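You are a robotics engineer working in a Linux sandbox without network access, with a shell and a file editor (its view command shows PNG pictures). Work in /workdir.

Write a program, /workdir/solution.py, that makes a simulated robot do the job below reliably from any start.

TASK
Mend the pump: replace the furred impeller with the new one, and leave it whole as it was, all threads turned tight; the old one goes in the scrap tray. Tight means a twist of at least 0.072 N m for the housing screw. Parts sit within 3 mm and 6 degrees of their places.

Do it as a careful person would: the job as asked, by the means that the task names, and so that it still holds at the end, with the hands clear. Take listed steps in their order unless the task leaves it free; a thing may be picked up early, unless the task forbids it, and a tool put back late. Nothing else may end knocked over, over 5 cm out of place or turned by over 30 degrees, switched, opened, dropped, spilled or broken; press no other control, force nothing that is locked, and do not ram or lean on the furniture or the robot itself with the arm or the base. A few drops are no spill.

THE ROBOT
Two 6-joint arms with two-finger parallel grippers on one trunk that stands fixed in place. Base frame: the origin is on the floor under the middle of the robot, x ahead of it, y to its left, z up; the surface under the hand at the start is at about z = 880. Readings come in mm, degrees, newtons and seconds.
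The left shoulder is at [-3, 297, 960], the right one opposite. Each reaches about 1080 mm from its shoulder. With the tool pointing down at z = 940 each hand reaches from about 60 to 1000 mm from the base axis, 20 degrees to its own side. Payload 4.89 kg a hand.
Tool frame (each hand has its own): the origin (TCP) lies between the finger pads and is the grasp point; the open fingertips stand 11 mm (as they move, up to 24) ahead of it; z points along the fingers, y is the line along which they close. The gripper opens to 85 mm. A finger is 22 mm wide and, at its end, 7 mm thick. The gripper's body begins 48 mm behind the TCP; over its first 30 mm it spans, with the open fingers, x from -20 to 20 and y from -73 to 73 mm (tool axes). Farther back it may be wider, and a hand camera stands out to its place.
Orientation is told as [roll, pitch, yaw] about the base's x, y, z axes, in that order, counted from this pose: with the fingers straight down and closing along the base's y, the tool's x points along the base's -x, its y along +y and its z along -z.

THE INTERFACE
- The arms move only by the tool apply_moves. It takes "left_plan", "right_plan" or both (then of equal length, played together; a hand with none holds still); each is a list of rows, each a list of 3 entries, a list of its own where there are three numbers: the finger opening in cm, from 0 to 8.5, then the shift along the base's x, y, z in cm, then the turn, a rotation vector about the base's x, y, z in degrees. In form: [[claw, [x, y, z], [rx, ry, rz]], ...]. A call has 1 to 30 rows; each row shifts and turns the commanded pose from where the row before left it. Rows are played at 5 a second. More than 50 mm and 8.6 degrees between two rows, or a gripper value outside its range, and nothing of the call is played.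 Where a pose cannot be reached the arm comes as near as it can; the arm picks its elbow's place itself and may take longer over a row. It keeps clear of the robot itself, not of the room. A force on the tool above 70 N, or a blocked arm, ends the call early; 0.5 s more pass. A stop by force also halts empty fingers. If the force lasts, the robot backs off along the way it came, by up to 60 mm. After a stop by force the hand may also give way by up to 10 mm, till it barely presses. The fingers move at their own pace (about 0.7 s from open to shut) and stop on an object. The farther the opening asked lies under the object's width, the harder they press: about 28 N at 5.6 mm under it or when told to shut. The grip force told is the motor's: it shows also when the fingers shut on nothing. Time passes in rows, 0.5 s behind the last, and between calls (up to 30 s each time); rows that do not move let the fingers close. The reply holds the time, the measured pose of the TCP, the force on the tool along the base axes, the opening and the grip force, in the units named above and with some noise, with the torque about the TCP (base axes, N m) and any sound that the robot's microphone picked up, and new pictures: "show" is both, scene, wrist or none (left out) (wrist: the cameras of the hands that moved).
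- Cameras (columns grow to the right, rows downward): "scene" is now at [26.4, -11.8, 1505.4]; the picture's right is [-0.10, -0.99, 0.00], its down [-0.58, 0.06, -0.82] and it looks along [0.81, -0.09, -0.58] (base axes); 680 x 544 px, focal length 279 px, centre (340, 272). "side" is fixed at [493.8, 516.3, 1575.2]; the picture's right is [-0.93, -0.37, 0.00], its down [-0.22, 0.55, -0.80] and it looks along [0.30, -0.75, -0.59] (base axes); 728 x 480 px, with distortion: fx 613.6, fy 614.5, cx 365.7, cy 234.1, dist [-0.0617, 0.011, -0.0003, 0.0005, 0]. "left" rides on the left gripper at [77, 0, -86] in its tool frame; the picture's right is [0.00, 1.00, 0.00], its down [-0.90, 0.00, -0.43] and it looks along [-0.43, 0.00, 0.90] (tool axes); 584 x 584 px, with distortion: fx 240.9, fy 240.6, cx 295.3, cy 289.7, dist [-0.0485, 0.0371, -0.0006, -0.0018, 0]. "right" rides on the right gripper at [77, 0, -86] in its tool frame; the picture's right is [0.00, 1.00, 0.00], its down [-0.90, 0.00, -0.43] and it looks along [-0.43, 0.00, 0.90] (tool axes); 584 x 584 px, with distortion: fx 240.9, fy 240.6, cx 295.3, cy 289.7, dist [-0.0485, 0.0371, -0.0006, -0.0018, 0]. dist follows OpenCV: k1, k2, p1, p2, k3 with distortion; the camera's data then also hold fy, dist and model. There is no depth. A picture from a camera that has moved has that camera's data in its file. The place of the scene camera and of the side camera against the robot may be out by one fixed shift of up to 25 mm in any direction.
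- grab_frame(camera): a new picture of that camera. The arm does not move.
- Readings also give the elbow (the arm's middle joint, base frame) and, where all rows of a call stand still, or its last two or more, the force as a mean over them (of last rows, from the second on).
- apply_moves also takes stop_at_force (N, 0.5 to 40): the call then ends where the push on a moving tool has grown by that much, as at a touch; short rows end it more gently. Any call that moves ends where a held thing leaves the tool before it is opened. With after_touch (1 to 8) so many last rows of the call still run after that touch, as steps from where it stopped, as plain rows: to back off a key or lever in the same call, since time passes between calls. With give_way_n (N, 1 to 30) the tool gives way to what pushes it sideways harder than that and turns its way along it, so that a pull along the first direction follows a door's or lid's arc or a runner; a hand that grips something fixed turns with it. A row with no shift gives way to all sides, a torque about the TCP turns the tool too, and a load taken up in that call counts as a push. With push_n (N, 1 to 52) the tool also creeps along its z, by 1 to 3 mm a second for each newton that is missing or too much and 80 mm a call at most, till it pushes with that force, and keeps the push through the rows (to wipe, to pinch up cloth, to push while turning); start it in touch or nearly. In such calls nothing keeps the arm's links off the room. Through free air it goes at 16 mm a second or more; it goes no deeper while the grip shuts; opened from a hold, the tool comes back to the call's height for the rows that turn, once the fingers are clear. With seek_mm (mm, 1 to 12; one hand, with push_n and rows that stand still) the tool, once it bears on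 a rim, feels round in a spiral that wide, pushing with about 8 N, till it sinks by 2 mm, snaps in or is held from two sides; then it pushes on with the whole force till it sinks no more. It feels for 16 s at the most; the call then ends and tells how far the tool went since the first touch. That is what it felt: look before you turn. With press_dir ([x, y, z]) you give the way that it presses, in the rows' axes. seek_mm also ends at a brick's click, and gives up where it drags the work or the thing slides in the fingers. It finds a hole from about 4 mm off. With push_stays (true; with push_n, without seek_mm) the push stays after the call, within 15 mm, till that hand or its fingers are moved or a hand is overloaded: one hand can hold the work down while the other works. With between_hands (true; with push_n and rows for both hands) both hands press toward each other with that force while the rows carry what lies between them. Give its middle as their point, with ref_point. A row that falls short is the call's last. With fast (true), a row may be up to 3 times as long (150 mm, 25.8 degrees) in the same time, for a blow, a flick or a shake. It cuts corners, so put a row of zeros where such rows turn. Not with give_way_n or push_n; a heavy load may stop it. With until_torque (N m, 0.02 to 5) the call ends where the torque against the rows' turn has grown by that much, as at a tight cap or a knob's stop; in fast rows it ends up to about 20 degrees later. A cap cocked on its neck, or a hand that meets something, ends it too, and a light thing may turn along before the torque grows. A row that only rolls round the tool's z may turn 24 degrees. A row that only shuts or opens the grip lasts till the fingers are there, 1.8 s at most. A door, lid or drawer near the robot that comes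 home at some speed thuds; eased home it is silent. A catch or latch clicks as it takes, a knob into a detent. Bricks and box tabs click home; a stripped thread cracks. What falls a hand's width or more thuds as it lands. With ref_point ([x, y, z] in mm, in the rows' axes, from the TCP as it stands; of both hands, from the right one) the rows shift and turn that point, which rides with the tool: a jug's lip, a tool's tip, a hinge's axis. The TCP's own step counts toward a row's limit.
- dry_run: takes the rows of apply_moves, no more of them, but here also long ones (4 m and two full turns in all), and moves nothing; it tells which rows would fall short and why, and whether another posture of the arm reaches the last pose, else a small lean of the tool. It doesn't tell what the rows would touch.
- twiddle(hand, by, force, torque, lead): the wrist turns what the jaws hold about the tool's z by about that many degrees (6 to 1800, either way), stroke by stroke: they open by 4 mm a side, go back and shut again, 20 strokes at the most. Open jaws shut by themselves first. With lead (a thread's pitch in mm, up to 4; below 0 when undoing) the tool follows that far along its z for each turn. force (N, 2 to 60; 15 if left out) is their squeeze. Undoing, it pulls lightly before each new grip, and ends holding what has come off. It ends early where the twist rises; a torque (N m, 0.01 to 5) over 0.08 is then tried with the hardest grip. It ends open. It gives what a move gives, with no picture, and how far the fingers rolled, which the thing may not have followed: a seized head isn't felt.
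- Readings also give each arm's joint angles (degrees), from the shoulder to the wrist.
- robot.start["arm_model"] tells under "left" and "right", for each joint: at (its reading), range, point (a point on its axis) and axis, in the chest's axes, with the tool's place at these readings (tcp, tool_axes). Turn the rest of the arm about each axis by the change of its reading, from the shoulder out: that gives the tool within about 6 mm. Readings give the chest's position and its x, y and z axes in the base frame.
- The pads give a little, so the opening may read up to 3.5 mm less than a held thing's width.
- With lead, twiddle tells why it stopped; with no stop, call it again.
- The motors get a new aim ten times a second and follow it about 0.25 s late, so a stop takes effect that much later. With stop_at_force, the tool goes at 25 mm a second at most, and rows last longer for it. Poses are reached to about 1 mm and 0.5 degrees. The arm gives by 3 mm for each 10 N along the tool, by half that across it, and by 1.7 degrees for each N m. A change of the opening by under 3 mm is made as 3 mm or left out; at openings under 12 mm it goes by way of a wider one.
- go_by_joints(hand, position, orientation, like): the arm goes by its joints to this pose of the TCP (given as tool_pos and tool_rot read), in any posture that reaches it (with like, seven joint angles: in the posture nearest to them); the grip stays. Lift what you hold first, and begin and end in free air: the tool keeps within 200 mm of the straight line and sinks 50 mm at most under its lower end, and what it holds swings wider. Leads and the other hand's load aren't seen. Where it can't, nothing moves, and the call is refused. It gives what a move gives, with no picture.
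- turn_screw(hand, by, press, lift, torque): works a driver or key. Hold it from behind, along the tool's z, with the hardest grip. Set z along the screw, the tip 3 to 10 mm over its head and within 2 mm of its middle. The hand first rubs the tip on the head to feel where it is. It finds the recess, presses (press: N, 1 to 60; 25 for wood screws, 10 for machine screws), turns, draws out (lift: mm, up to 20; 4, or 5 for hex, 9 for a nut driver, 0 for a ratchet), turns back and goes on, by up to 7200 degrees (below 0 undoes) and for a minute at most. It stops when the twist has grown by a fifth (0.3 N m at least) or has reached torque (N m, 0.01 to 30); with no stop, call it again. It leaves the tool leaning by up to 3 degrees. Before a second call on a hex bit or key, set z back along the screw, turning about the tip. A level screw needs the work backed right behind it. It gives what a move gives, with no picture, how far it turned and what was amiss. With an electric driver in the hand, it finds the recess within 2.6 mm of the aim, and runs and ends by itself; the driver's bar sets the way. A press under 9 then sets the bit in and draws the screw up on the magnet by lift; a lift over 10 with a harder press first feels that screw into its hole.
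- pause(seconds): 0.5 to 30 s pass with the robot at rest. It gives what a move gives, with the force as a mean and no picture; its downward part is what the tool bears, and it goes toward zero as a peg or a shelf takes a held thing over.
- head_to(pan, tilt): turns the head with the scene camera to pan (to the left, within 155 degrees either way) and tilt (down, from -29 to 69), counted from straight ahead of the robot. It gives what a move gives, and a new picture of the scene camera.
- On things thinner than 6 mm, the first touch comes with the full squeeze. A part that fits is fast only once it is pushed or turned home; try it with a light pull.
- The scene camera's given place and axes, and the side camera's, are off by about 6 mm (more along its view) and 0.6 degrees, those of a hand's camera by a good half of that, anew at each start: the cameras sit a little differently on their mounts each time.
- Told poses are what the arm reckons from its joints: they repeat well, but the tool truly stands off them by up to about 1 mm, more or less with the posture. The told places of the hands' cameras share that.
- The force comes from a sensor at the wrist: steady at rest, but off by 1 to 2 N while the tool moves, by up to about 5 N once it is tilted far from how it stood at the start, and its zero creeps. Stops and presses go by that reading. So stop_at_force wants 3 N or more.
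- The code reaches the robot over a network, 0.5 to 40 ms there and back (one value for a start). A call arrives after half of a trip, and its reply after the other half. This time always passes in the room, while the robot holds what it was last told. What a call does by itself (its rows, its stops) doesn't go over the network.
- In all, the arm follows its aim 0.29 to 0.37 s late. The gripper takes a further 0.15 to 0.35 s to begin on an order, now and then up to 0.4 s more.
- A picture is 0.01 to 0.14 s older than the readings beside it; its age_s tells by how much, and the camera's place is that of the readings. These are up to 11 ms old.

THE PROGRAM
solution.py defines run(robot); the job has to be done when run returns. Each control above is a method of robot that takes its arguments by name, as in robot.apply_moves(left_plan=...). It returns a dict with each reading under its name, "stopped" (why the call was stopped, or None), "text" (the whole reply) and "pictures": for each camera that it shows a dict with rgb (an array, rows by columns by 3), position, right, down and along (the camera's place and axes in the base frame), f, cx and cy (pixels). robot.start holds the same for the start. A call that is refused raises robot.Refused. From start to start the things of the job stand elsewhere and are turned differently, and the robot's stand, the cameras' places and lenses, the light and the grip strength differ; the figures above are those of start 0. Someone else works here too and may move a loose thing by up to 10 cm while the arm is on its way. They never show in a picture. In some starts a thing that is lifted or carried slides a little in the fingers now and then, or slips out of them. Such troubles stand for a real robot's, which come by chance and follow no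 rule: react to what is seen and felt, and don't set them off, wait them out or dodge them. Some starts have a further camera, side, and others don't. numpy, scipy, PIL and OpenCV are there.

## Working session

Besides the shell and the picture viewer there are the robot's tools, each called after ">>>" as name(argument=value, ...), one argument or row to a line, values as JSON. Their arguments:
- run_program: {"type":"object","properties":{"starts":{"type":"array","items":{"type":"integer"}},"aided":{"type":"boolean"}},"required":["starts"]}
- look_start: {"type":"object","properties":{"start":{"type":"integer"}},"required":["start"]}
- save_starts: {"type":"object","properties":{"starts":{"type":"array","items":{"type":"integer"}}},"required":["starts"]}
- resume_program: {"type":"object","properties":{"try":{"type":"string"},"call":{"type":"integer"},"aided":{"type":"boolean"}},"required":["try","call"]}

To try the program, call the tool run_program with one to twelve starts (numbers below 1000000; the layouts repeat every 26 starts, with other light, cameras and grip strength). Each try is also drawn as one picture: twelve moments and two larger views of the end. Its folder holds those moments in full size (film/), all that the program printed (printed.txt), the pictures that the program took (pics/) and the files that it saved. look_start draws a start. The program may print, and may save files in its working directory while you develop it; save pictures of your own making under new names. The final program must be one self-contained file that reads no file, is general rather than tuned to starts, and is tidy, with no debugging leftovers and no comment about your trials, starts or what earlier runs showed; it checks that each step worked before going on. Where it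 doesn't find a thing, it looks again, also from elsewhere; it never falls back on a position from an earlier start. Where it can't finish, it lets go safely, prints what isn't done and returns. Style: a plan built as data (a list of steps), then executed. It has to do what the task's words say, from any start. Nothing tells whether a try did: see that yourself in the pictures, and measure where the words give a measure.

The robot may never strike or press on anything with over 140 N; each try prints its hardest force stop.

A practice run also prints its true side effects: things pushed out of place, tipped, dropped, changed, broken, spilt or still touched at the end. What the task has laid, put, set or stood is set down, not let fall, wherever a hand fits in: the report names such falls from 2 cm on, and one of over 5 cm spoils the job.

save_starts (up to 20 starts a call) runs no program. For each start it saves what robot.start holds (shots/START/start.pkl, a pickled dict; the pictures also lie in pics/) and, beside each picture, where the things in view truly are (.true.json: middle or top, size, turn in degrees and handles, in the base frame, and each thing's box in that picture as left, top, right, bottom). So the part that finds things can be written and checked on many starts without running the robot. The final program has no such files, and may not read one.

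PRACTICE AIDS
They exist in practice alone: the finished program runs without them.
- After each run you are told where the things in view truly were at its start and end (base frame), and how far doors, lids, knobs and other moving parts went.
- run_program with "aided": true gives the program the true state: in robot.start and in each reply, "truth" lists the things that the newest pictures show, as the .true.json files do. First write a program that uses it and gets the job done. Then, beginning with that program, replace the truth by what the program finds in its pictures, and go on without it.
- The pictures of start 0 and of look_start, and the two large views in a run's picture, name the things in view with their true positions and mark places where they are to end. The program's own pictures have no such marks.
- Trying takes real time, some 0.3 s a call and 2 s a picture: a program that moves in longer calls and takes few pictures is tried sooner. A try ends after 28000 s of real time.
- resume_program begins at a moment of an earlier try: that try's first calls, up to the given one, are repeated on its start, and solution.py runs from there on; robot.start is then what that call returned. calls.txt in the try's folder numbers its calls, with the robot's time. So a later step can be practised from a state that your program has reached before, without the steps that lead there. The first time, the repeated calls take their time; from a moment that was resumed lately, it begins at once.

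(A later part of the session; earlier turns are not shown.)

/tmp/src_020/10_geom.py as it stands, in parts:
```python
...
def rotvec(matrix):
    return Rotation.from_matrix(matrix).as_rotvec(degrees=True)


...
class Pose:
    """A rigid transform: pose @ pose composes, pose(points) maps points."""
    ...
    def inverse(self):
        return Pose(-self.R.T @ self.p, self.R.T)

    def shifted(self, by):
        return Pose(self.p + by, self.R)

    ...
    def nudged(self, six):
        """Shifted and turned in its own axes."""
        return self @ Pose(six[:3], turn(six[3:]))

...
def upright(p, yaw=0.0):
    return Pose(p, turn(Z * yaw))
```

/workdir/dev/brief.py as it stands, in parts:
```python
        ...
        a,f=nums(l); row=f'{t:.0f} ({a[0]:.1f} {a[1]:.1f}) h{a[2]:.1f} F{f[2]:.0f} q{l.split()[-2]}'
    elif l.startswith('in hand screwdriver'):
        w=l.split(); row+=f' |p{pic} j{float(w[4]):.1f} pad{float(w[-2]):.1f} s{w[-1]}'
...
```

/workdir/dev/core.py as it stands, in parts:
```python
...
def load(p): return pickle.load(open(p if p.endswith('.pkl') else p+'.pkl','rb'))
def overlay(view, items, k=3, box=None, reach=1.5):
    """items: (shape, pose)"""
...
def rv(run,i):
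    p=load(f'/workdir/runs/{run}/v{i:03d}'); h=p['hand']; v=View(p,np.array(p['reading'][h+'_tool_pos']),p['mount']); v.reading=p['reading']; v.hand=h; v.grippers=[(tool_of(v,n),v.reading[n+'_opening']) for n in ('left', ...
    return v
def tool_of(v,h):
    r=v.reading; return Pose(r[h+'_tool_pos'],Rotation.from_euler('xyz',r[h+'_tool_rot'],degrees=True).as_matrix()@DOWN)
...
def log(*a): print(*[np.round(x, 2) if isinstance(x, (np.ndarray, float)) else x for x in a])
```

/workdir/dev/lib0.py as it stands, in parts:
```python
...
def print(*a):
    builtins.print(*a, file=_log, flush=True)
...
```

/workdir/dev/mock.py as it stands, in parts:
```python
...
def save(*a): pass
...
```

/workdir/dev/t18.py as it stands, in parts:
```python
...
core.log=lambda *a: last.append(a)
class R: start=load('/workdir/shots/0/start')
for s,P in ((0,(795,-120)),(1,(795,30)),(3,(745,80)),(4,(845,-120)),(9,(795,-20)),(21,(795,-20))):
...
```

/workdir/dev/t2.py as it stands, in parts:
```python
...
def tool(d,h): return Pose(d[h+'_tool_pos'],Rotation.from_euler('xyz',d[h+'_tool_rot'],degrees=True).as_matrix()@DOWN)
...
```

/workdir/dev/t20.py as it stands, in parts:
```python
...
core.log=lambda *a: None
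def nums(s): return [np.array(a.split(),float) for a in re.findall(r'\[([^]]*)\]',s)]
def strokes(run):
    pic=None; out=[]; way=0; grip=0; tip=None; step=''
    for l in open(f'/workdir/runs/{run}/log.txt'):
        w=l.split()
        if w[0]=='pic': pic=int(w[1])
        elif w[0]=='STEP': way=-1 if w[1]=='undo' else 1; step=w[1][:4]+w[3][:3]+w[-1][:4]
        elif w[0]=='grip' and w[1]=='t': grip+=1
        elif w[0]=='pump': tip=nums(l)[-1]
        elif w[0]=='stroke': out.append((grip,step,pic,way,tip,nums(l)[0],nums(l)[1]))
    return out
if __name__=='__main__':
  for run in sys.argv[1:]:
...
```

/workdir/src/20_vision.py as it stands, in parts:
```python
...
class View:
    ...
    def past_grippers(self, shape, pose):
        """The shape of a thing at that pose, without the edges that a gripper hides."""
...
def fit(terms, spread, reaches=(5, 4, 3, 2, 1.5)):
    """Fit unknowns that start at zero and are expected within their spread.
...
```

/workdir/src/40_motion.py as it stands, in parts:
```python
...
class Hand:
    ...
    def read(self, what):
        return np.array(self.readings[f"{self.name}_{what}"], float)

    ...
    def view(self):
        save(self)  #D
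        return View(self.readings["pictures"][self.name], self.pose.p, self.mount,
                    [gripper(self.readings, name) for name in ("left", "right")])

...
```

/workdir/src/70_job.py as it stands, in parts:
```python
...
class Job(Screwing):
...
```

```bash
cd /workdir && cat > dev/t21.py <<'E'
import core,re,sys,glob
from core import *
core.log=lambda *a: None
def nums(s): return [np.array(a.replace(',',' ').split(),float) for a in re.findall(r'\[([^]]*)\]',s)]
class R: pass
r=R(); r.start=load('/workdir/shots/0/start'); job=Job(r)
parts={p.name:p for p in (job.housing,job.strainer,job.old,job.new)}
def cases(run):
    pic=None; last=None; first=None; L=open(f'/workdir/runs/{run}/log.txt').read().split('\n')
    for i,l in enumerate(L):
        w=l.split()
        if not w: continue
        if w[0]=='pic':
            pic=int(w[1])
            if first=='next': first=pic
        elif w[0]=='fit': last=l
        elif w[0]=='grip' and w[1]=='t': first='next'; fitl=last
        elif w[0]=='in' and 'screwdriver' not in l and first:
            name=l.split('hand ')[1].split(' jump')[0]; a=fitl.split(']')[1].split()
            if abs(float(a[1]))<3: yield parts[name],upright(nums(fitl)[0],float(a[0])),first,pic
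            first=None
def sight(part,view,guess,reaches,spread=None):
    pads=Pose(Z*12); tool=tool_of(view,view.hand); start=view.pose.inverse()@tool
    held=lambda x: pads.nudged(x)@pads.inverse()@guess
    x,(sh,)=fit([(view,view.past_grippers(part.shape,tool@guess),lambda x:start@held(x))],part.slide if spread is None else spread,reaches); return held(x),sh
WIDE=(8,6,4,3,2,1.5)
if __name__=='__main__':
  for run in sys.argv[1:]:
    for part,pose,a,b in cases(run):
        va,vb=rv(run,a),rv(run,b); held=tool_of(va,va.hand).inverse()@pose
        s0,h0=sight(part,va,held,(3,2,1.5)); n,hn=sight(part,vb,s0,(2,1.5)); w,hw=sight(part,vb,s0,WIDE)
        print(run[4:],part.name[:6],a,b,'first',(s0.p-held.p).round(1),round(h0,2),'narrow',(n.p-s0.p).round(1),round(hn,2),'wide',(w.p-s0.p).round(1),round(hw,2))
E
python3 dev/t21.py 021_start4 021_start16 020_start{2,4,7,16,21,0}
```

```text
start4 housin 39 40 first [-0.3 -0.3  0.4] 0.9 narrow [-0.5 -0.   0.1] 0.68 wide [-1.3 -0.2  0. ] 0.75
start4 strain 45 46 first [ 0.2  0.4 -0.9] 0.78 narrow [ 0.9  0.  -0.8] 0.77 wide [ 0.9  0.1 -1.2] 0.76
start4 furred 51 52 first [-0.2 -0.5  0. ] 0.61 narrow [ 0.2 -0.1 -0. ] 0.42 wide [ 0.2 -0.1 -0.1] 0.42
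start4 new im 58 59 first [ 1.3 -0.4 -0.2] 0.6 narrow [ 0.3  0.  -0.2] 0.67 wide [ 0.4  0.  -0.2] 0.68
start4 strain 64 65 first [ 0.4 -0.2 -0.2] 0.57 narrow [0.1 0.1 0. ] 0.23 wide [1.1 0.1 3.6] 0.67
start4 housin 71 72 first [-0.6  0.7  0.1] 0.82 narrow [0.4 0.4 0. ] 0.81 wide [ 0.7  0.4 -0. ] 0.83
start16 housin 37 38 first [-0.2 -0.4 -0.1] 0.78 narrow [-0.6  0.1  0.4] 0.65 wide [-1.   0.3  0.3] 0.7
start16 strain 43 44 first [ 0.6  0.3 -0.8] 0.87 narrow [0.4 0.1 0.6] 0.58 wide [0.5 0.1 0.8] 0.59
start16 furred 49 50 first [-0.  -0.  -0.2] 0.58 narrow [-0.3  0.1  0.9] 0.51 wide [-0.2  0.1  0.9] 0.51
start16 strain 62 63 first [ 0.4 -0.  -1.1] 0.82 narrow [ 0.4 -0.1  0.1] 0.72 wide [ 0.4 -0.1  0.1] 0.72
start16 housin 68 69 first [-1.   0.  -0.2] 0.79 narrow [ 1.  -0.2 -0.2] 0.8 wide [ 1.  -0.2 -0.2] 0.8
start2 housin 97 98 first [0.3 0.6 0.2] 0.91 narrow [-0.6 -0.  -0. ] 0.7 wide [-1.  -0.1 -0. ] 0.73
start2 strain 103 104 first [ 0.2  0.2 -0.9] 0.85 narrow [ 0.5  0.  -0.6] 0.65 wide [ 0.7 -0.1 -1.1] 0.64
start2 furred 109 110 first [-0.5  0.1 -0. ] 0.44 narrow [-0.2  0.   0.4] 0.42 wide [-0.2  0.   0.3] 0.42
start2 strain 122 123 first [ 0.8  0.5 -0.8] 0.64 narrow [-0.3  0.1  0.5] 0.66 wide [-0.3  0.1  0.4] 0.7
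start2 housin 128 129 first [-0.4 -0.   0. ] 0.78 narrow [ 0.7  0.2 -0.1] 0.78 wide [ 0.7  0.2 -0.1] 0.78
start4 housin 80 81 first [ 0.1  0.4 -0. ] 0.9 narrow [-0.5 -0.   0.3] 0.68 wide [-1.4 -0.2  0.1] 0.78
start4 strain 86 87 first [ 0.5  0.2 -1.1] 0.8 narrow [ 1.   0.1 -0.9] 0.65 wide [ 1.2 -0.  -1.8] 0.68
start4 furred 92 93 first [ 0.3 -0.6 -0.8] 0.64 narrow [-0.1 -0.2  0.5] 0.27 wide [ 1.2 -0.2  0.4] 0.3
start4 new im 99 100 first [ 1.5 -0.1 -0.4] 0.58 narrow [0.2 0.1 0. ] 0.64 wide [0.2 0.1 0. ] 0.64
start4 strain 105 106 first [ 0.9 -0.3 -0.3] 0.6 narrow [ 0.1 -0.1  0.2] 0.27 wide [ 0.6 -0.1  3.4] 0.73
start4 strain 111 112 first [ 0.5  0.2 -0.6] 0.74 narrow [ 0.3 -0.   0.2] 0.73 wide [0.3 0.  0. ] 0.74
start4 housin 117 118 first [-0.8 -0.   0.4] 0.82 narrow [ 0.3  0.1 -0.1] 0.79 wide [ 0.4  0.1 -0.2] 0.79
start7 housin 45 46 first [ 0.   0.5 -0.4] 0.82 narrow [-0.6  0.1  0.9] 0.6 wide [-0.8  0.2  0.7] 0.65
start7 strain 51 52 first [ 0.6  0.4 -0.7] 0.85 narrow [-0.1  0.1  0.5] 0.57 wide [0.  0.3 0.9] 0.58
start7 furred 57 58 first [ 0.2 -0.2 -0.3] 0.45 narrow [-0.3  0.1  1. ] 0.41 wide [-0.3  0.1  0.8] 0.43
start7 new im 64 65 first [ 0.1  0.2 -0.2] 0.67 narrow [ 0.9 -0.  -0.4] 0.57 wide [ 1.8 -0.  -0.8] 0.73
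start7 new im 70 71 first [ 0.4 -0.1 -0.7] 0.9 narrow [ 0.7 -0.1 -0.2] 0.59 wide [ 1.  -0.1 -0.2] 0.62
start7 strain 76 77 first [ 0.6 -0.3 -1. ] 0.81 narrow [ 0.4 -0.1 -0.5] 0.78 wide [ 0.4 -0.1 -0.4] 0.77
start7 housin 82 83 first [-0.9 -0.1 -0. ] 0.78 narrow [ 0.8 -0.2 -0.1] 0.73 wide [ 1.  -0.4  0.2] 0.71
start16 housin 88 89 first [-0.   0.6  0.1] 0.8 narrow [-0.5 -0.  -0.3] 0.6 wide [-1.   0.2 -0.6] 0.66
start16 strain 94 95 first [ 0.4  0.3 -0.9] 0.91 narrow [0.3 0.1 0.6] 0.64 wide [0.5 0.1 0.7] 0.68
start16 furred 100 101 first [-0.2  0.4  0.2] 0.5 narrow [0.3 0.3 0.4] 0.51 wide [0.3 0.4 0.4] 0.52
start16 strain 113 114 first [ 0.6  0.2 -1.4] 0.83 narrow [ 0.1 -0.1  0. ] 0.77 wide [ 0.2 -0.1  0.1] 0.74
start16 housin 119 120 first [-0.8 -0.  -0.4] 0.77 narrow [ 0.9 -0.2  0.2] 0.74 wide [ 1.  -0.2  0.3] 0.71
start21 housin 96 97 first [ 0.2 -0.2  0.7] 0.84 narrow [-0.8 -0.1 -0.3] 0.76 wide [-0.8 -0.1 -0.3] 0.77
start21 strain 102 103 first [ 0.5 -0.3 -0.5] 0.71 narrow [ 0.3  0.1 -0.9] 0.68 wide [ 0.3  0.1 -0.9] 0.71
start21 furred 108 109 first [-0.3 -0.4  0.5] 0.29 narrow [ 0.3 -0.1 -0.1] 0.28 wide [ 1.  -0.1  0.9] 0.39
start21 new im 115 116 first [-0.3 -0.   0.5] 0.61 narrow [ 0.5 -0.1 -0.1] 0.41 wide [ 1.3 -0.1 -0.2] 0.56
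start21 strain 121 122 first [ 0.7 -0.1 -0.7] 0.79 narrow [-0.1 -0.   0.3] 0.68 wide [-0.1 -0.   0.3] 0.68
start21 housin 127 128 first [-0.6  0.2  0.4] 0.86 narrow [ 0.3  0.2 -0.1] 0.86 wide [ 0.4  0.3 -0.1] 0.9
start0 housin 46 47 first [-0.  -0.1 -0.1] 0.91 narrow [-0.7 -0.1  0.5] 0.72 wide [-1.  -0.2  0.4] 0.72
start0 strain 52 53 first [ 0.4  0.5 -0.4] 0.88 narrow [ 0.9  0.1 -1.1] 0.62 wide [ 0.9  0.1 -1. ] 0.57
start0 furred 58 59 first [-0.3 -0.   0.4] 0.51 narrow [-0.1 -0.1  0.3] 0.36 wide [ 0.9 -0.   0.5] 0.5
start0 strain 71 72 first [ 0.8 -0.4 -0.2] 0.71 narrow [ 0.2 -0.1 -0.3] 0.75 wide [ 0.2 -0.1 -0.1] 0.76
start0 housin 77 78 first [-0.6  0.5  0.1] 0.84 narrow [ 0.3  0.2 -0.2] 0.83 wide [ 0.3  0.2 -0.2] 0.82
```

```bash
cd /workdir && cat > /tmp/t.py <<'E'
import sys; sys.path.insert(0,'/workdir/dev')
from t21 import *
ims=[]
for run in ('021_start4','020_start4'):
    for part,pose,a,b in cases(run):
        if (a,b) not in ((64,65),(105,106),(45,46),(92,93)): continue
        va,vb=rv(run,a),rv(run,b); held=tool_of(va,va.hand).inverse()@pose
        s0,h0=sight(part,va,held,WIDE); print(run,a,'first',(s0.p-held.p).round(1),h0)
        for dz in (0,3,6,9):
            w=s0.shifted(Z*dz); row=''
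            for k in range(2):
                w,hw=sight(part,vb,w,WIDE if k==0 else (3,2,1.5)); row+=f' {(w.p-s0.p).round(1)} {rotvec(w.R@s0.R.T)[1]:.1f} {hw:.2f};'
            print('  ',dz,row)
        if a==64:
            for v,p in ((va,s0),(vb,w)): ims.append(overlay(v,[(part.shape,tool_of(v,v.hand)@p)],3,(205,220,385,400)))
Image.fromarray(np.hstack(ims)).save('/tmp/a.png')
E
python3 /tmp/t.py
```

```text
021_start4 45 first [ 0.3  0.4 -1. ] 0.7722772277227723
   0  [ 0.8  0.1 -1.2] -0.3 0.76; [ 1.   0.1 -1.4] -0.2 0.76;
   3  [ 0.4 -0.2  0.2] 0.1 0.60; [ 0.7 -0.1 -0.6] 0.1 0.75;
   6  [-1.3 -0.1  5.5] 0.1 0.44; [-1.4 -0.2  6. ] 0.7 0.49;
   9  [-2.4 -0.   8. ] -0.3 0.39; [-2.  -0.   7.7] 0.9 0.48;
021_start4 64 first [ 0.7 -0.2 -1.5] 0.673469387755102
   0  [1.1 0.1 3.5] -0.8 0.53; [0.7 0.1 5.8] -0.1 0.76;
   3  [0.7 0.1 6. ] 0.2 0.78; [ 0.2 -0.   6.6] -0.2 0.81;
   6  [0.1 0.1 7.9] 0.3 0.78; [0.  0.1 8.2] 0.4 0.77;
   9  [-0.2  0.1  8.5] 0.3 0.75; [-0.1  0.1  8.4] 0.3 0.76;
020_start4 92 first [ 0.3 -0.6 -0.8] 0.6351351351351351
   0  [ 1.2 -0.2  0.4] -0.1 0.30; [ 1.1 -0.3  0.4] -1.0 0.29;
   3  [ 0.3 -0.1  3.4] -0.4 0.27; [ 0.2 -0.1  3.6] -0.9 0.27;
   6  [-0.3 -0.1  5.6] -0.1 0.28; [-0.2 -0.1  5.4] -0.1 0.27;
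   9  [-1.3 -0.   8.5] -0.4 0.20; [-1.1 -0.   8.1] 0.1 0.22;
020_start4 105 first [ 0.9 -0.3 -0.4] 0.594059405940594
   0  [ 0.6 -0.1  3.4] -0.8 0.73; [ 0.4 -0.2  4.6] -0.5 0.75;
   3  [ 0.4 -0.2  4.7] -0.3 0.76; [ 0.3 -0.2  4.8] -0.4 0.76;
   6  [ 0.3 -0.1  5.3] -0.2 0.73; [ 0.3 -0.2  4.9] -0.3 0.75;
   9  [-0.2  0.   6.9] -0.1 0.65; [ 0.1 -0.   6.4] -0.0 0.69;
```

View /tmp/a.png

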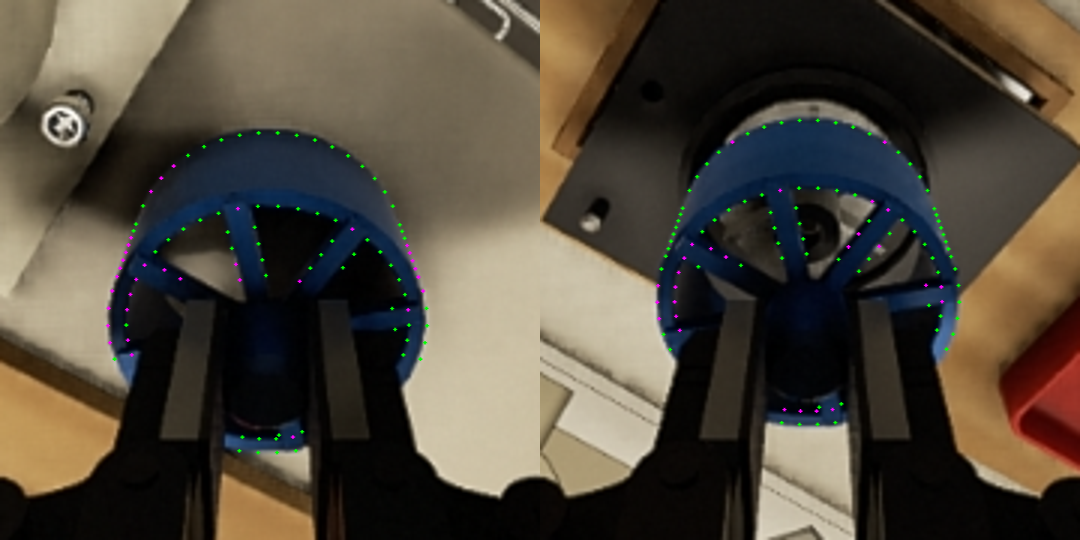

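```bash
cd /workdir && wc -l src/*.py && cat src/10_geom.py src/20_vision.py
```

```text
   99 src/10_geom.py
  263 src/20_vision.py
  221 src/30_shapes.py
  268 src/40_motion.py
  190 src/50_bench.py
  368 src/60_screws.py
  212 src/70_job.py
   39 src/80_run.py
 1660 total
import math
from contextlib import contextmanager
from itertools import product

import cv2
import numpy as np
from scipy.spatial.transform import Rotation

# ---------------------------------------------------------------------------
# Geometry (mm and degrees throughout)
# ---------------------------------------------------------------------------

X, Y, Z = np.eye(3)
DOWN = np.diag([-1.0, 1.0, -1.0])  # the tool's axes at orientation [0, 0, 0]


class Trouble(Exception):
    """A step did not work out."""


def vec(*values):
    return np.array(values, float)


def unit(v):
    return v / np.linalg.norm(v, axis=-1, keepdims=True)


def norm(v):
    return float(np.linalg.norm(v))


def turn(rotvec):
    return cv2.Rodrigues(np.radians(np.asarray(rotvec, float)))[0]


def rotvec(matrix):
    return Rotation.from_matrix(matrix).as_rotvec(degrees=True)


def swing(a, b):
    """The shortest turn that takes direction a to direction b."""
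    axis = np.cross(unit(a), unit(b))
    if norm(axis) < 1e-9:
        return np.eye(3)
    return turn(unit(axis) * angle_between(a, b))


def angle_between(a, b):
    return math.degrees(math.atan2(norm(np.cross(a, b)), a @ b))


def heading(v):
    return math.degrees(math.atan2(v[1], v[0]))


def wrap(angle, period=360.0):
    return (angle + period / 2) % period - period / 2


class Pose:
    """A rigid transform: pose @ pose composes, pose(points) maps points."""

    def __init__(self, p=(0, 0, 0), R=None):
        self.p = np.array(p, float)
        self.R = np.eye(3) if R is None else R

    def __matmul__(self, other):
        return Pose(self(other.p), self.R @ other.R)

    def __call__(self, points):
        return np.asarray(points, float) @ self.R.T + self.p

    def inverse(self):
        return Pose(-self.R.T @ self.p, self.R.T)

    def shifted(self, by):
        return Pose(self.p + by, self.R)

    def turned(self, matrix, about):
        return Pose(about + matrix @ (self.p - about), matrix @ self.R)

    def nudged(self, six):
        """Shifted and turned in its own axes."""
        return self @ Pose(six[:3], turn(six[3:]))

    @property
    def yaw(self):
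        return heading(self.R[:, 0])

    @property
    def tilt(self):
        return angle_between(self.R[:, 2], Z)


def upright(p, yaw=0.0):
    return Pose(p, turn(Z * yaw))


# ---------------------------------------------------------------------------
# Pictures, and fitting the edges of known shapes to them
# ---------------------------------------------------------------------------


CAMERA = Pose((77.0, 0.0, -85.5), np.array([[0, -0.9026, -0.4305], [1, 0, 0], [0, -0.4305, 0.9026]]))


class View:
    """One picture with its lens and the pose of its camera."""

    def __init__(self, picture, tcp=None, mount=np.zeros(6), grippers=()):
        self.rgb = picture["rgb"]
        self.grippers = grippers  # the pose and the opening of each
        self.smooth = cv2.GaussianBlur(self.rgb.astype(np.float32), (0, 0), 0.6)
        axes = np.array([picture["right"], picture["down"], picture["along"]], float).T
        self.told = Pose(picture["position"], Rotation.from_matrix(axes).as_matrix())
        if tcp is not None:  # a hand's camera: tie it to the reading that the hand moves by
            self.told.p = tcp - self.told.R @ (CAMERA.R.T @ -CAMERA.p)
        self.pose = self.told.nudged(mount)
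        self.focal = vec(picture["f"], picture.get("fy", picture["f"]))
        self.centre = vec(picture["cx"], picture["cy"]) - PIXEL_OFFSET
        self.dist = np.array(picture.get("dist", np.zeros(5)), float)

    def lens(self, q):
        """Pixels of points in the camera's frame; far outside for those out of sight."""
        xy = np.clip(q[..., :2] / np.maximum(q[..., 2:], 1.0), -1.6, 1.6)
        x, y = xy[..., 0], xy[..., 1]
        k1, k2, p1, p2, k3 = self.dist
        r = x * x + y * y
        bent = np.stack([x * k + 2 * p1 * x * y + p2 * (r + 2 * x * x),
                         y * k + p1 * (r + 2 * y * y) + 2 * p2 * x * y], -1)
        return np.where(q[..., 2:] > 1.0, bent * self.focal + self.centre, -1000.0)

    def pixels(self, points):
        return self.lens(self.pose.inverse()(points))

    def ray(self, pixel):
        matrix = np.array([[self.focal[0], 0, self.centre[0]], [0, self.focal[1], self.centre[1]], [0, 0, 1]])
        x, y = cv2.undistortPointsIter(np.array(pixel, float).reshape(1, 1, 2), matrix, self.dist,
                                       None, None, (3, 30, 1e-9)).ravel()
        return unit(self.pose.R @ vec(x, y, 1))

    def inside(self, pixels, margin=2.0):
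        limit = vec(*self.rgb.shape[1::-1]) - 1 - margin
        return np.all((pixels > margin) & (pixels < limit), axis=-1)

    def colours(self, pixels):
        """Colours at a two-dimensional array of pixels."""
        if not pixels.size:
            return np.zeros(pixels.shape[:2] + (3,))
        return cv2.remap(self.smooth, pixels.astype(np.float32), None, cv2.INTER_CUBIC,
                         borderMode=cv2.BORDER_REPLICATE)

    def colours_of(self, points):
        return np.maximum(self.colours(self.pixels(points[None]))[0], 1)

    def flat(self, xs, ys, z):  #D
        pixels = self.pixels(np.stack(np.broadcast_arrays(xs[:, None], ys[None, :], z), -1))  #D
        return self.colours(pixels), self.inside(pixels)  #D

    def past_grippers(self, shape, pose):
        """The shape of a thing at that pose, without the edges that a gripper hides."""
        def visible(eye):
            samples = whole = shape(eye)
            for tool, opening in self.grippers:
                in_tool = tool.inverse() @ pose
                samples = unhidden(samples, eye, lambda points: in_gripper(in_tool(points), opening))
            return samples if len(samples) > len(whole) / 4 else whole
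        return visible


# An edge sample is a row of 12: point, tangent, outward direction, and the mix
# of colours in which the inner side is the brighter one (zeros: unknown).
ANY = vec(0, 0, 0)
LIGHT = vec(0.2, 0.3, 0.5)
WARM = vec(0.5, 0.2, -1.2)
RED = vec(0.8, -0.9, 0.0)
BLUE = vec(-0.8, 0.0, 1.0)


def edge(points, tangents, outward, mix):
    return np.hstack(np.broadcast_arrays(points, tangents, outward, mix))


def line(a, b, outward, mix=ANY, gap=3.0):
    a, b = np.array(a, float), np.array(b, float)
    count = max(2, int(norm(b - a) / gap))
    share = (np.arange(count)[:, None] + 0.5) / count
    return edge(a + share * (b - a), unit(b - a), np.array(outward, float), mix)


def circle(centre, radius, mix=ANY, count=48, axes=(X, Y)):
    angles = np.linspace(0, 2 * np.pi, count, endpoint=False)[:, None]
    out = np.cos(angles) * axes[0] + np.sin(angles) * axes[1]
    along = np.cos(angles) * axes[1] - np.sin(angles) * axes[0]
    return edge(np.array(centre, float) + radius * out, along, out, mix)


def arc(eye, z, radius, outward, mix):
    """The part of a ring round the z axis that faces the eye."""
    ring = circle(z * Z, radius, mix, 54)
    ring = ring[np.sum(unit((eye - ring[:, :3]) * vec(1, 1, 0)) * ring[:, 6:9], axis=1) > 0.55]
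    ring[:, 6:9] = outward
    return ring


def rectangle(half_x, half_y, z, mix=ANY, gap=3.0, corner=2.0):
    a, b = half_x - corner, half_y - corner
    return np.vstack([line((s * half_x, -b, z), (s * half_x, b, z), s * X, mix, gap) for s in (-1, 1)]
                     + [line((-a, s * half_y, z), (a, s * half_y, z), s * Y, mix, gap) for s in (-1, 1)])


def spokes(count, inner, outer, half_width, z, mix):
    """Both long edges of spokes round the z axis, of which one lies along y."""
    rows = []
    for angle in np.arange(count) * 360 / count:
        across, along, _ = turn(Z * angle).T
        rows += [line(z * Z + inner * along + s * half_width * across, z * Z + outer * along + s * half_width * across,
                      s * across, mix) for s in (-1, 1)]
    return np.vstack(rows)


def flanks(eye, profile, mix=ANY, gap=3.0):
    """Both outlines of a body round the z axis; profile lists (z, radius)."""
    toward = unit(eye * vec(1, 1, 0))
    across = np.cross(Z, toward)
    rows = []
    for (z0, r0), (z1, r1) in zip(profile, profile[1:]):
        slope = (r1 - r0) / (z1 - z0)
        facing = (r0 + slope * (eye[2] - z0)) / norm(eye[:2])
        if abs(facing) < 0.95:
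            for side in (-1, 1):
                out = facing * toward + side * math.sqrt(1 - facing ** 2) * across
                rows.append(line(out * r0 + z0 * Z, out * r1 + z1 * Z, out, mix, gap))
    return np.vstack(rows) if rows else np.zeros((0, 12))


def faces_eye(samples, eye):
    return np.sum((eye - samples[:, :3]) * samples[:, 6:9], axis=1) > 0


def within(profile, points):
    """Which points lie inside a body round the z axis."""
    heights, radii = np.array(profile, float).T
    return np.hypot(points[..., 0], points[..., 1]) < np.interp(points[..., 2], heights, radii - 0.5, 0, 0)


def in_gripper(points, opening, margin=3.0):
    """Which points in a tool's frame lie in its gripper, or within the margin of it."""
    x, y, z = np.abs(points[..., 0]) - margin, np.abs(points[..., 1]), points[..., 2] - margin
    fingers = (y > opening / 2 - 1) & (y - margin < opening / 2 + 9 + 0.7 * np.maximum(-points[..., 2], 0)) & (z < 23)
    return np.where(z > -49, fingers & (x < np.where(z > -19, 11, 19)), (x < 37) & (y - margin < 57) & (z > -250))


def unhidden(samples, eye, solid):
    """The samples that the eye sees; solid(points) tells which points lie inside something."""
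    way = eye - samples[:, :3]
    length = np.linalg.norm(way, axis=1, keepdims=True)
    steps = np.hstack([np.minimum(np.geomspace(2, 60, 24), length - 30), np.maximum(length - np.arange(30, 160, 4), 2)])
    return samples[~solid(samples[:, None, :3] + steps[..., None] * unit(way)[:, None]).any(axis=1)]


def in_picture(view, seen, samples):
    """Pixels and outward normals of edge samples; seen maps them to the camera's frame."""
    pixels = view.lens(seen(samples[:, :3]))
    along = view.lens(seen(samples[:, :3] + 0.5 * samples[:, 3:6])) - pixels
    out = view.lens(seen(samples[:, :3] + 0.5 * samples[:, 6:9])) - pixels
    normals = along[:, ::-1] * vec(1, -1) / np.maximum(np.linalg.norm(along, axis=1, keepdims=True), 1e-9)
    return pixels, normals * np.sign(np.sum(normals * out, axis=1, keepdims=True))


def contrast(step, mix):
    """How well colour steps (inner minus outer; samples, places, 3) suit their edges."""
    return np.where(mix.any(axis=1)[:, None], np.einsum("nkc,nc->nk", step, mix),
                    np.sqrt(np.mean(step ** 2, axis=-1)))


def find_edges(view, seen, samples, reach, floor=5.0):
    """For each sample the best edge within reach pixels: (its pixel, normal, found or not)."""
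    pixels, normals = in_picture(view, seen, samples)
    offsets = np.arange(-reach - 1, reach + 1.01, 0.5)
    strip = pixels[:, None] + offsets[None, :, None] * normals[:, None]
    sideways = (normals[:, ::-1] * vec(0.8, -0.8))[:, None]
    profile = (view.colours(strip - sideways) + view.colours(strip) + view.colours(strip + sideways)) / 3
    score = contrast(profile[:, :-2] - profile[:, 2:], samples[:, 9:])
    before, here, after = score[:, :-2], score[:, 1:-1], score[:, 2:]
    offsets = offsets[2:-2]
    peaks = np.where((here >= before) & (here > after) & (here > floor),
                     np.sqrt(np.abs(here)) * np.exp(-0.5 * (offsets / reach) ** 2), 0)
    best = (np.arange(len(samples)), peaks.argmax(axis=1))
    bend = np.minimum(before[best] - 2 * here[best] + after[best], -1e-6)
    shift = offsets[best[1]] + np.clip(0.25 * (before[best] - after[best]) / bend, -0.5, 0.5)
    found = (peaks[best] > 0) & view.inside(pixels, reach + 2)
    return pixels + shift[:, None] * normals, normals, found


def fit(terms, spread, reaches=(5, 4, 3, 2, 1.5)):
    """Fit unknowns that start at zero and are expected within their spread.

    A term is (view, shape, seen): shape(eye) gives the edge samples of a thing in its own
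    frame, and seen(unknowns) its pose in the camera's frame. Gives the unknowns and, for
    each term, the share of its samples that lie on an edge."""
    spread = np.array(spread, float)
    free = np.flatnonzero(spread > 0)
    x = np.zeros(len(spread))
    for reach in reaches:
        matches = []
        for view, shape, seen in terms:
            samples = shape(seen(x).inverse().p)
            goal, normals, found = find_edges(view, seen(x), samples, reach)
            matches.append((view, seen, samples[found, :3], goal[found], normals[found], len(samples)))

        def misses(x):
            return [np.sum((view.lens(seen(x)(points)) - goal) * normals, axis=1)
                    for view, seen, points, goal, normals, _ in matches]

        for _ in range(4):
            miss = np.concatenate(misses(x))
            slopes = np.array([(np.concatenate(misses(x + 0.01 * step)) - miss) / 0.01
                               for step in np.eye(len(x))[free]])
            weights = 1 / (1 + (miss / (0.25 * reach)) ** 2) ** 2
            x[free] -= np.linalg.solve((slopes * weights) @ slopes.T + np.diag(spread[free] ** -2),
                                       (slopes * weights) @ miss + x[free] / spread[free] ** 2)
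    return x, [np.sum(np.abs(miss) < 0.8) / max(1, match[-1]) for miss, match in zip(misses(x), matches)]


SEEN = 0.5  # the share of a thing's edges that must be found
LEVEL = vec(10, 10, 0, 0, 0, 10)  # spread of a thing that stands at a known height


def fit_pose(views, shape, guess, spread=LEVEL, reaches=(5, 4, 3, 2, 1.5)):
    """The pose of one thing near a guess, and the share of its edges found in the worst view."""
    terms = [(view, view.past_grippers(shape, guess),
              lambda x, start=view.pose.inverse() @ guess: start.nudged(x)) for view in views]
    x, shares = fit(terms, spread, reaches)
    return guess.nudged(x), float(min(shares))


def scan(view, shape, guess, turns, span, gap):
    """The poses that suit the picture best: the guess, turned in each way and shifted on a level grid."""
    line_up = np.arange(-(span // gap), span // gap + 1) * gap
    shifts = np.stack(np.broadcast_arrays(line_up[:, None], line_up[None, :], 0.0), -1).reshape(-1, 3)
    poses = [Pose(guess.p, matrix @ guess.R) for matrix in turns]
    scores = []
    for pose in poses:
        samples = shape(pose.inverse()(view.pose.p))
        samples = samples[np.linspace(0, len(samples) - 1, min(len(samples), 90)).astype(int)]
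        inner, outer = (view.pixels(pose(samples[:, None, :3] + s * 0.6 * gap * samples[:, None, 6:9]) + shifts)
                        for s in (-1, 1))
        step = (view.colours(inner) - view.colours(outer)) * view.inside(inner)[..., None]
        scores.append(np.tanh(contrast(step, samples[:, 9:]) / 15).sum(axis=0) / max(1, len(samples)))
    best, which = np.max(scores, axis=0), np.argmax(scores, axis=0)
    square = best.reshape(len(line_up), -1)
    peaks = np.flatnonzero(square == cv2.dilate(square, np.ones((5, 5))))
    return [poses[which[i]].shifted(shifts[i]) for i in peaks[np.argsort(-best[peaks])]]


def yaws(step, limit):
    return [turn(Z * angle) for angle in np.arange(-limit, limit, step)]
```

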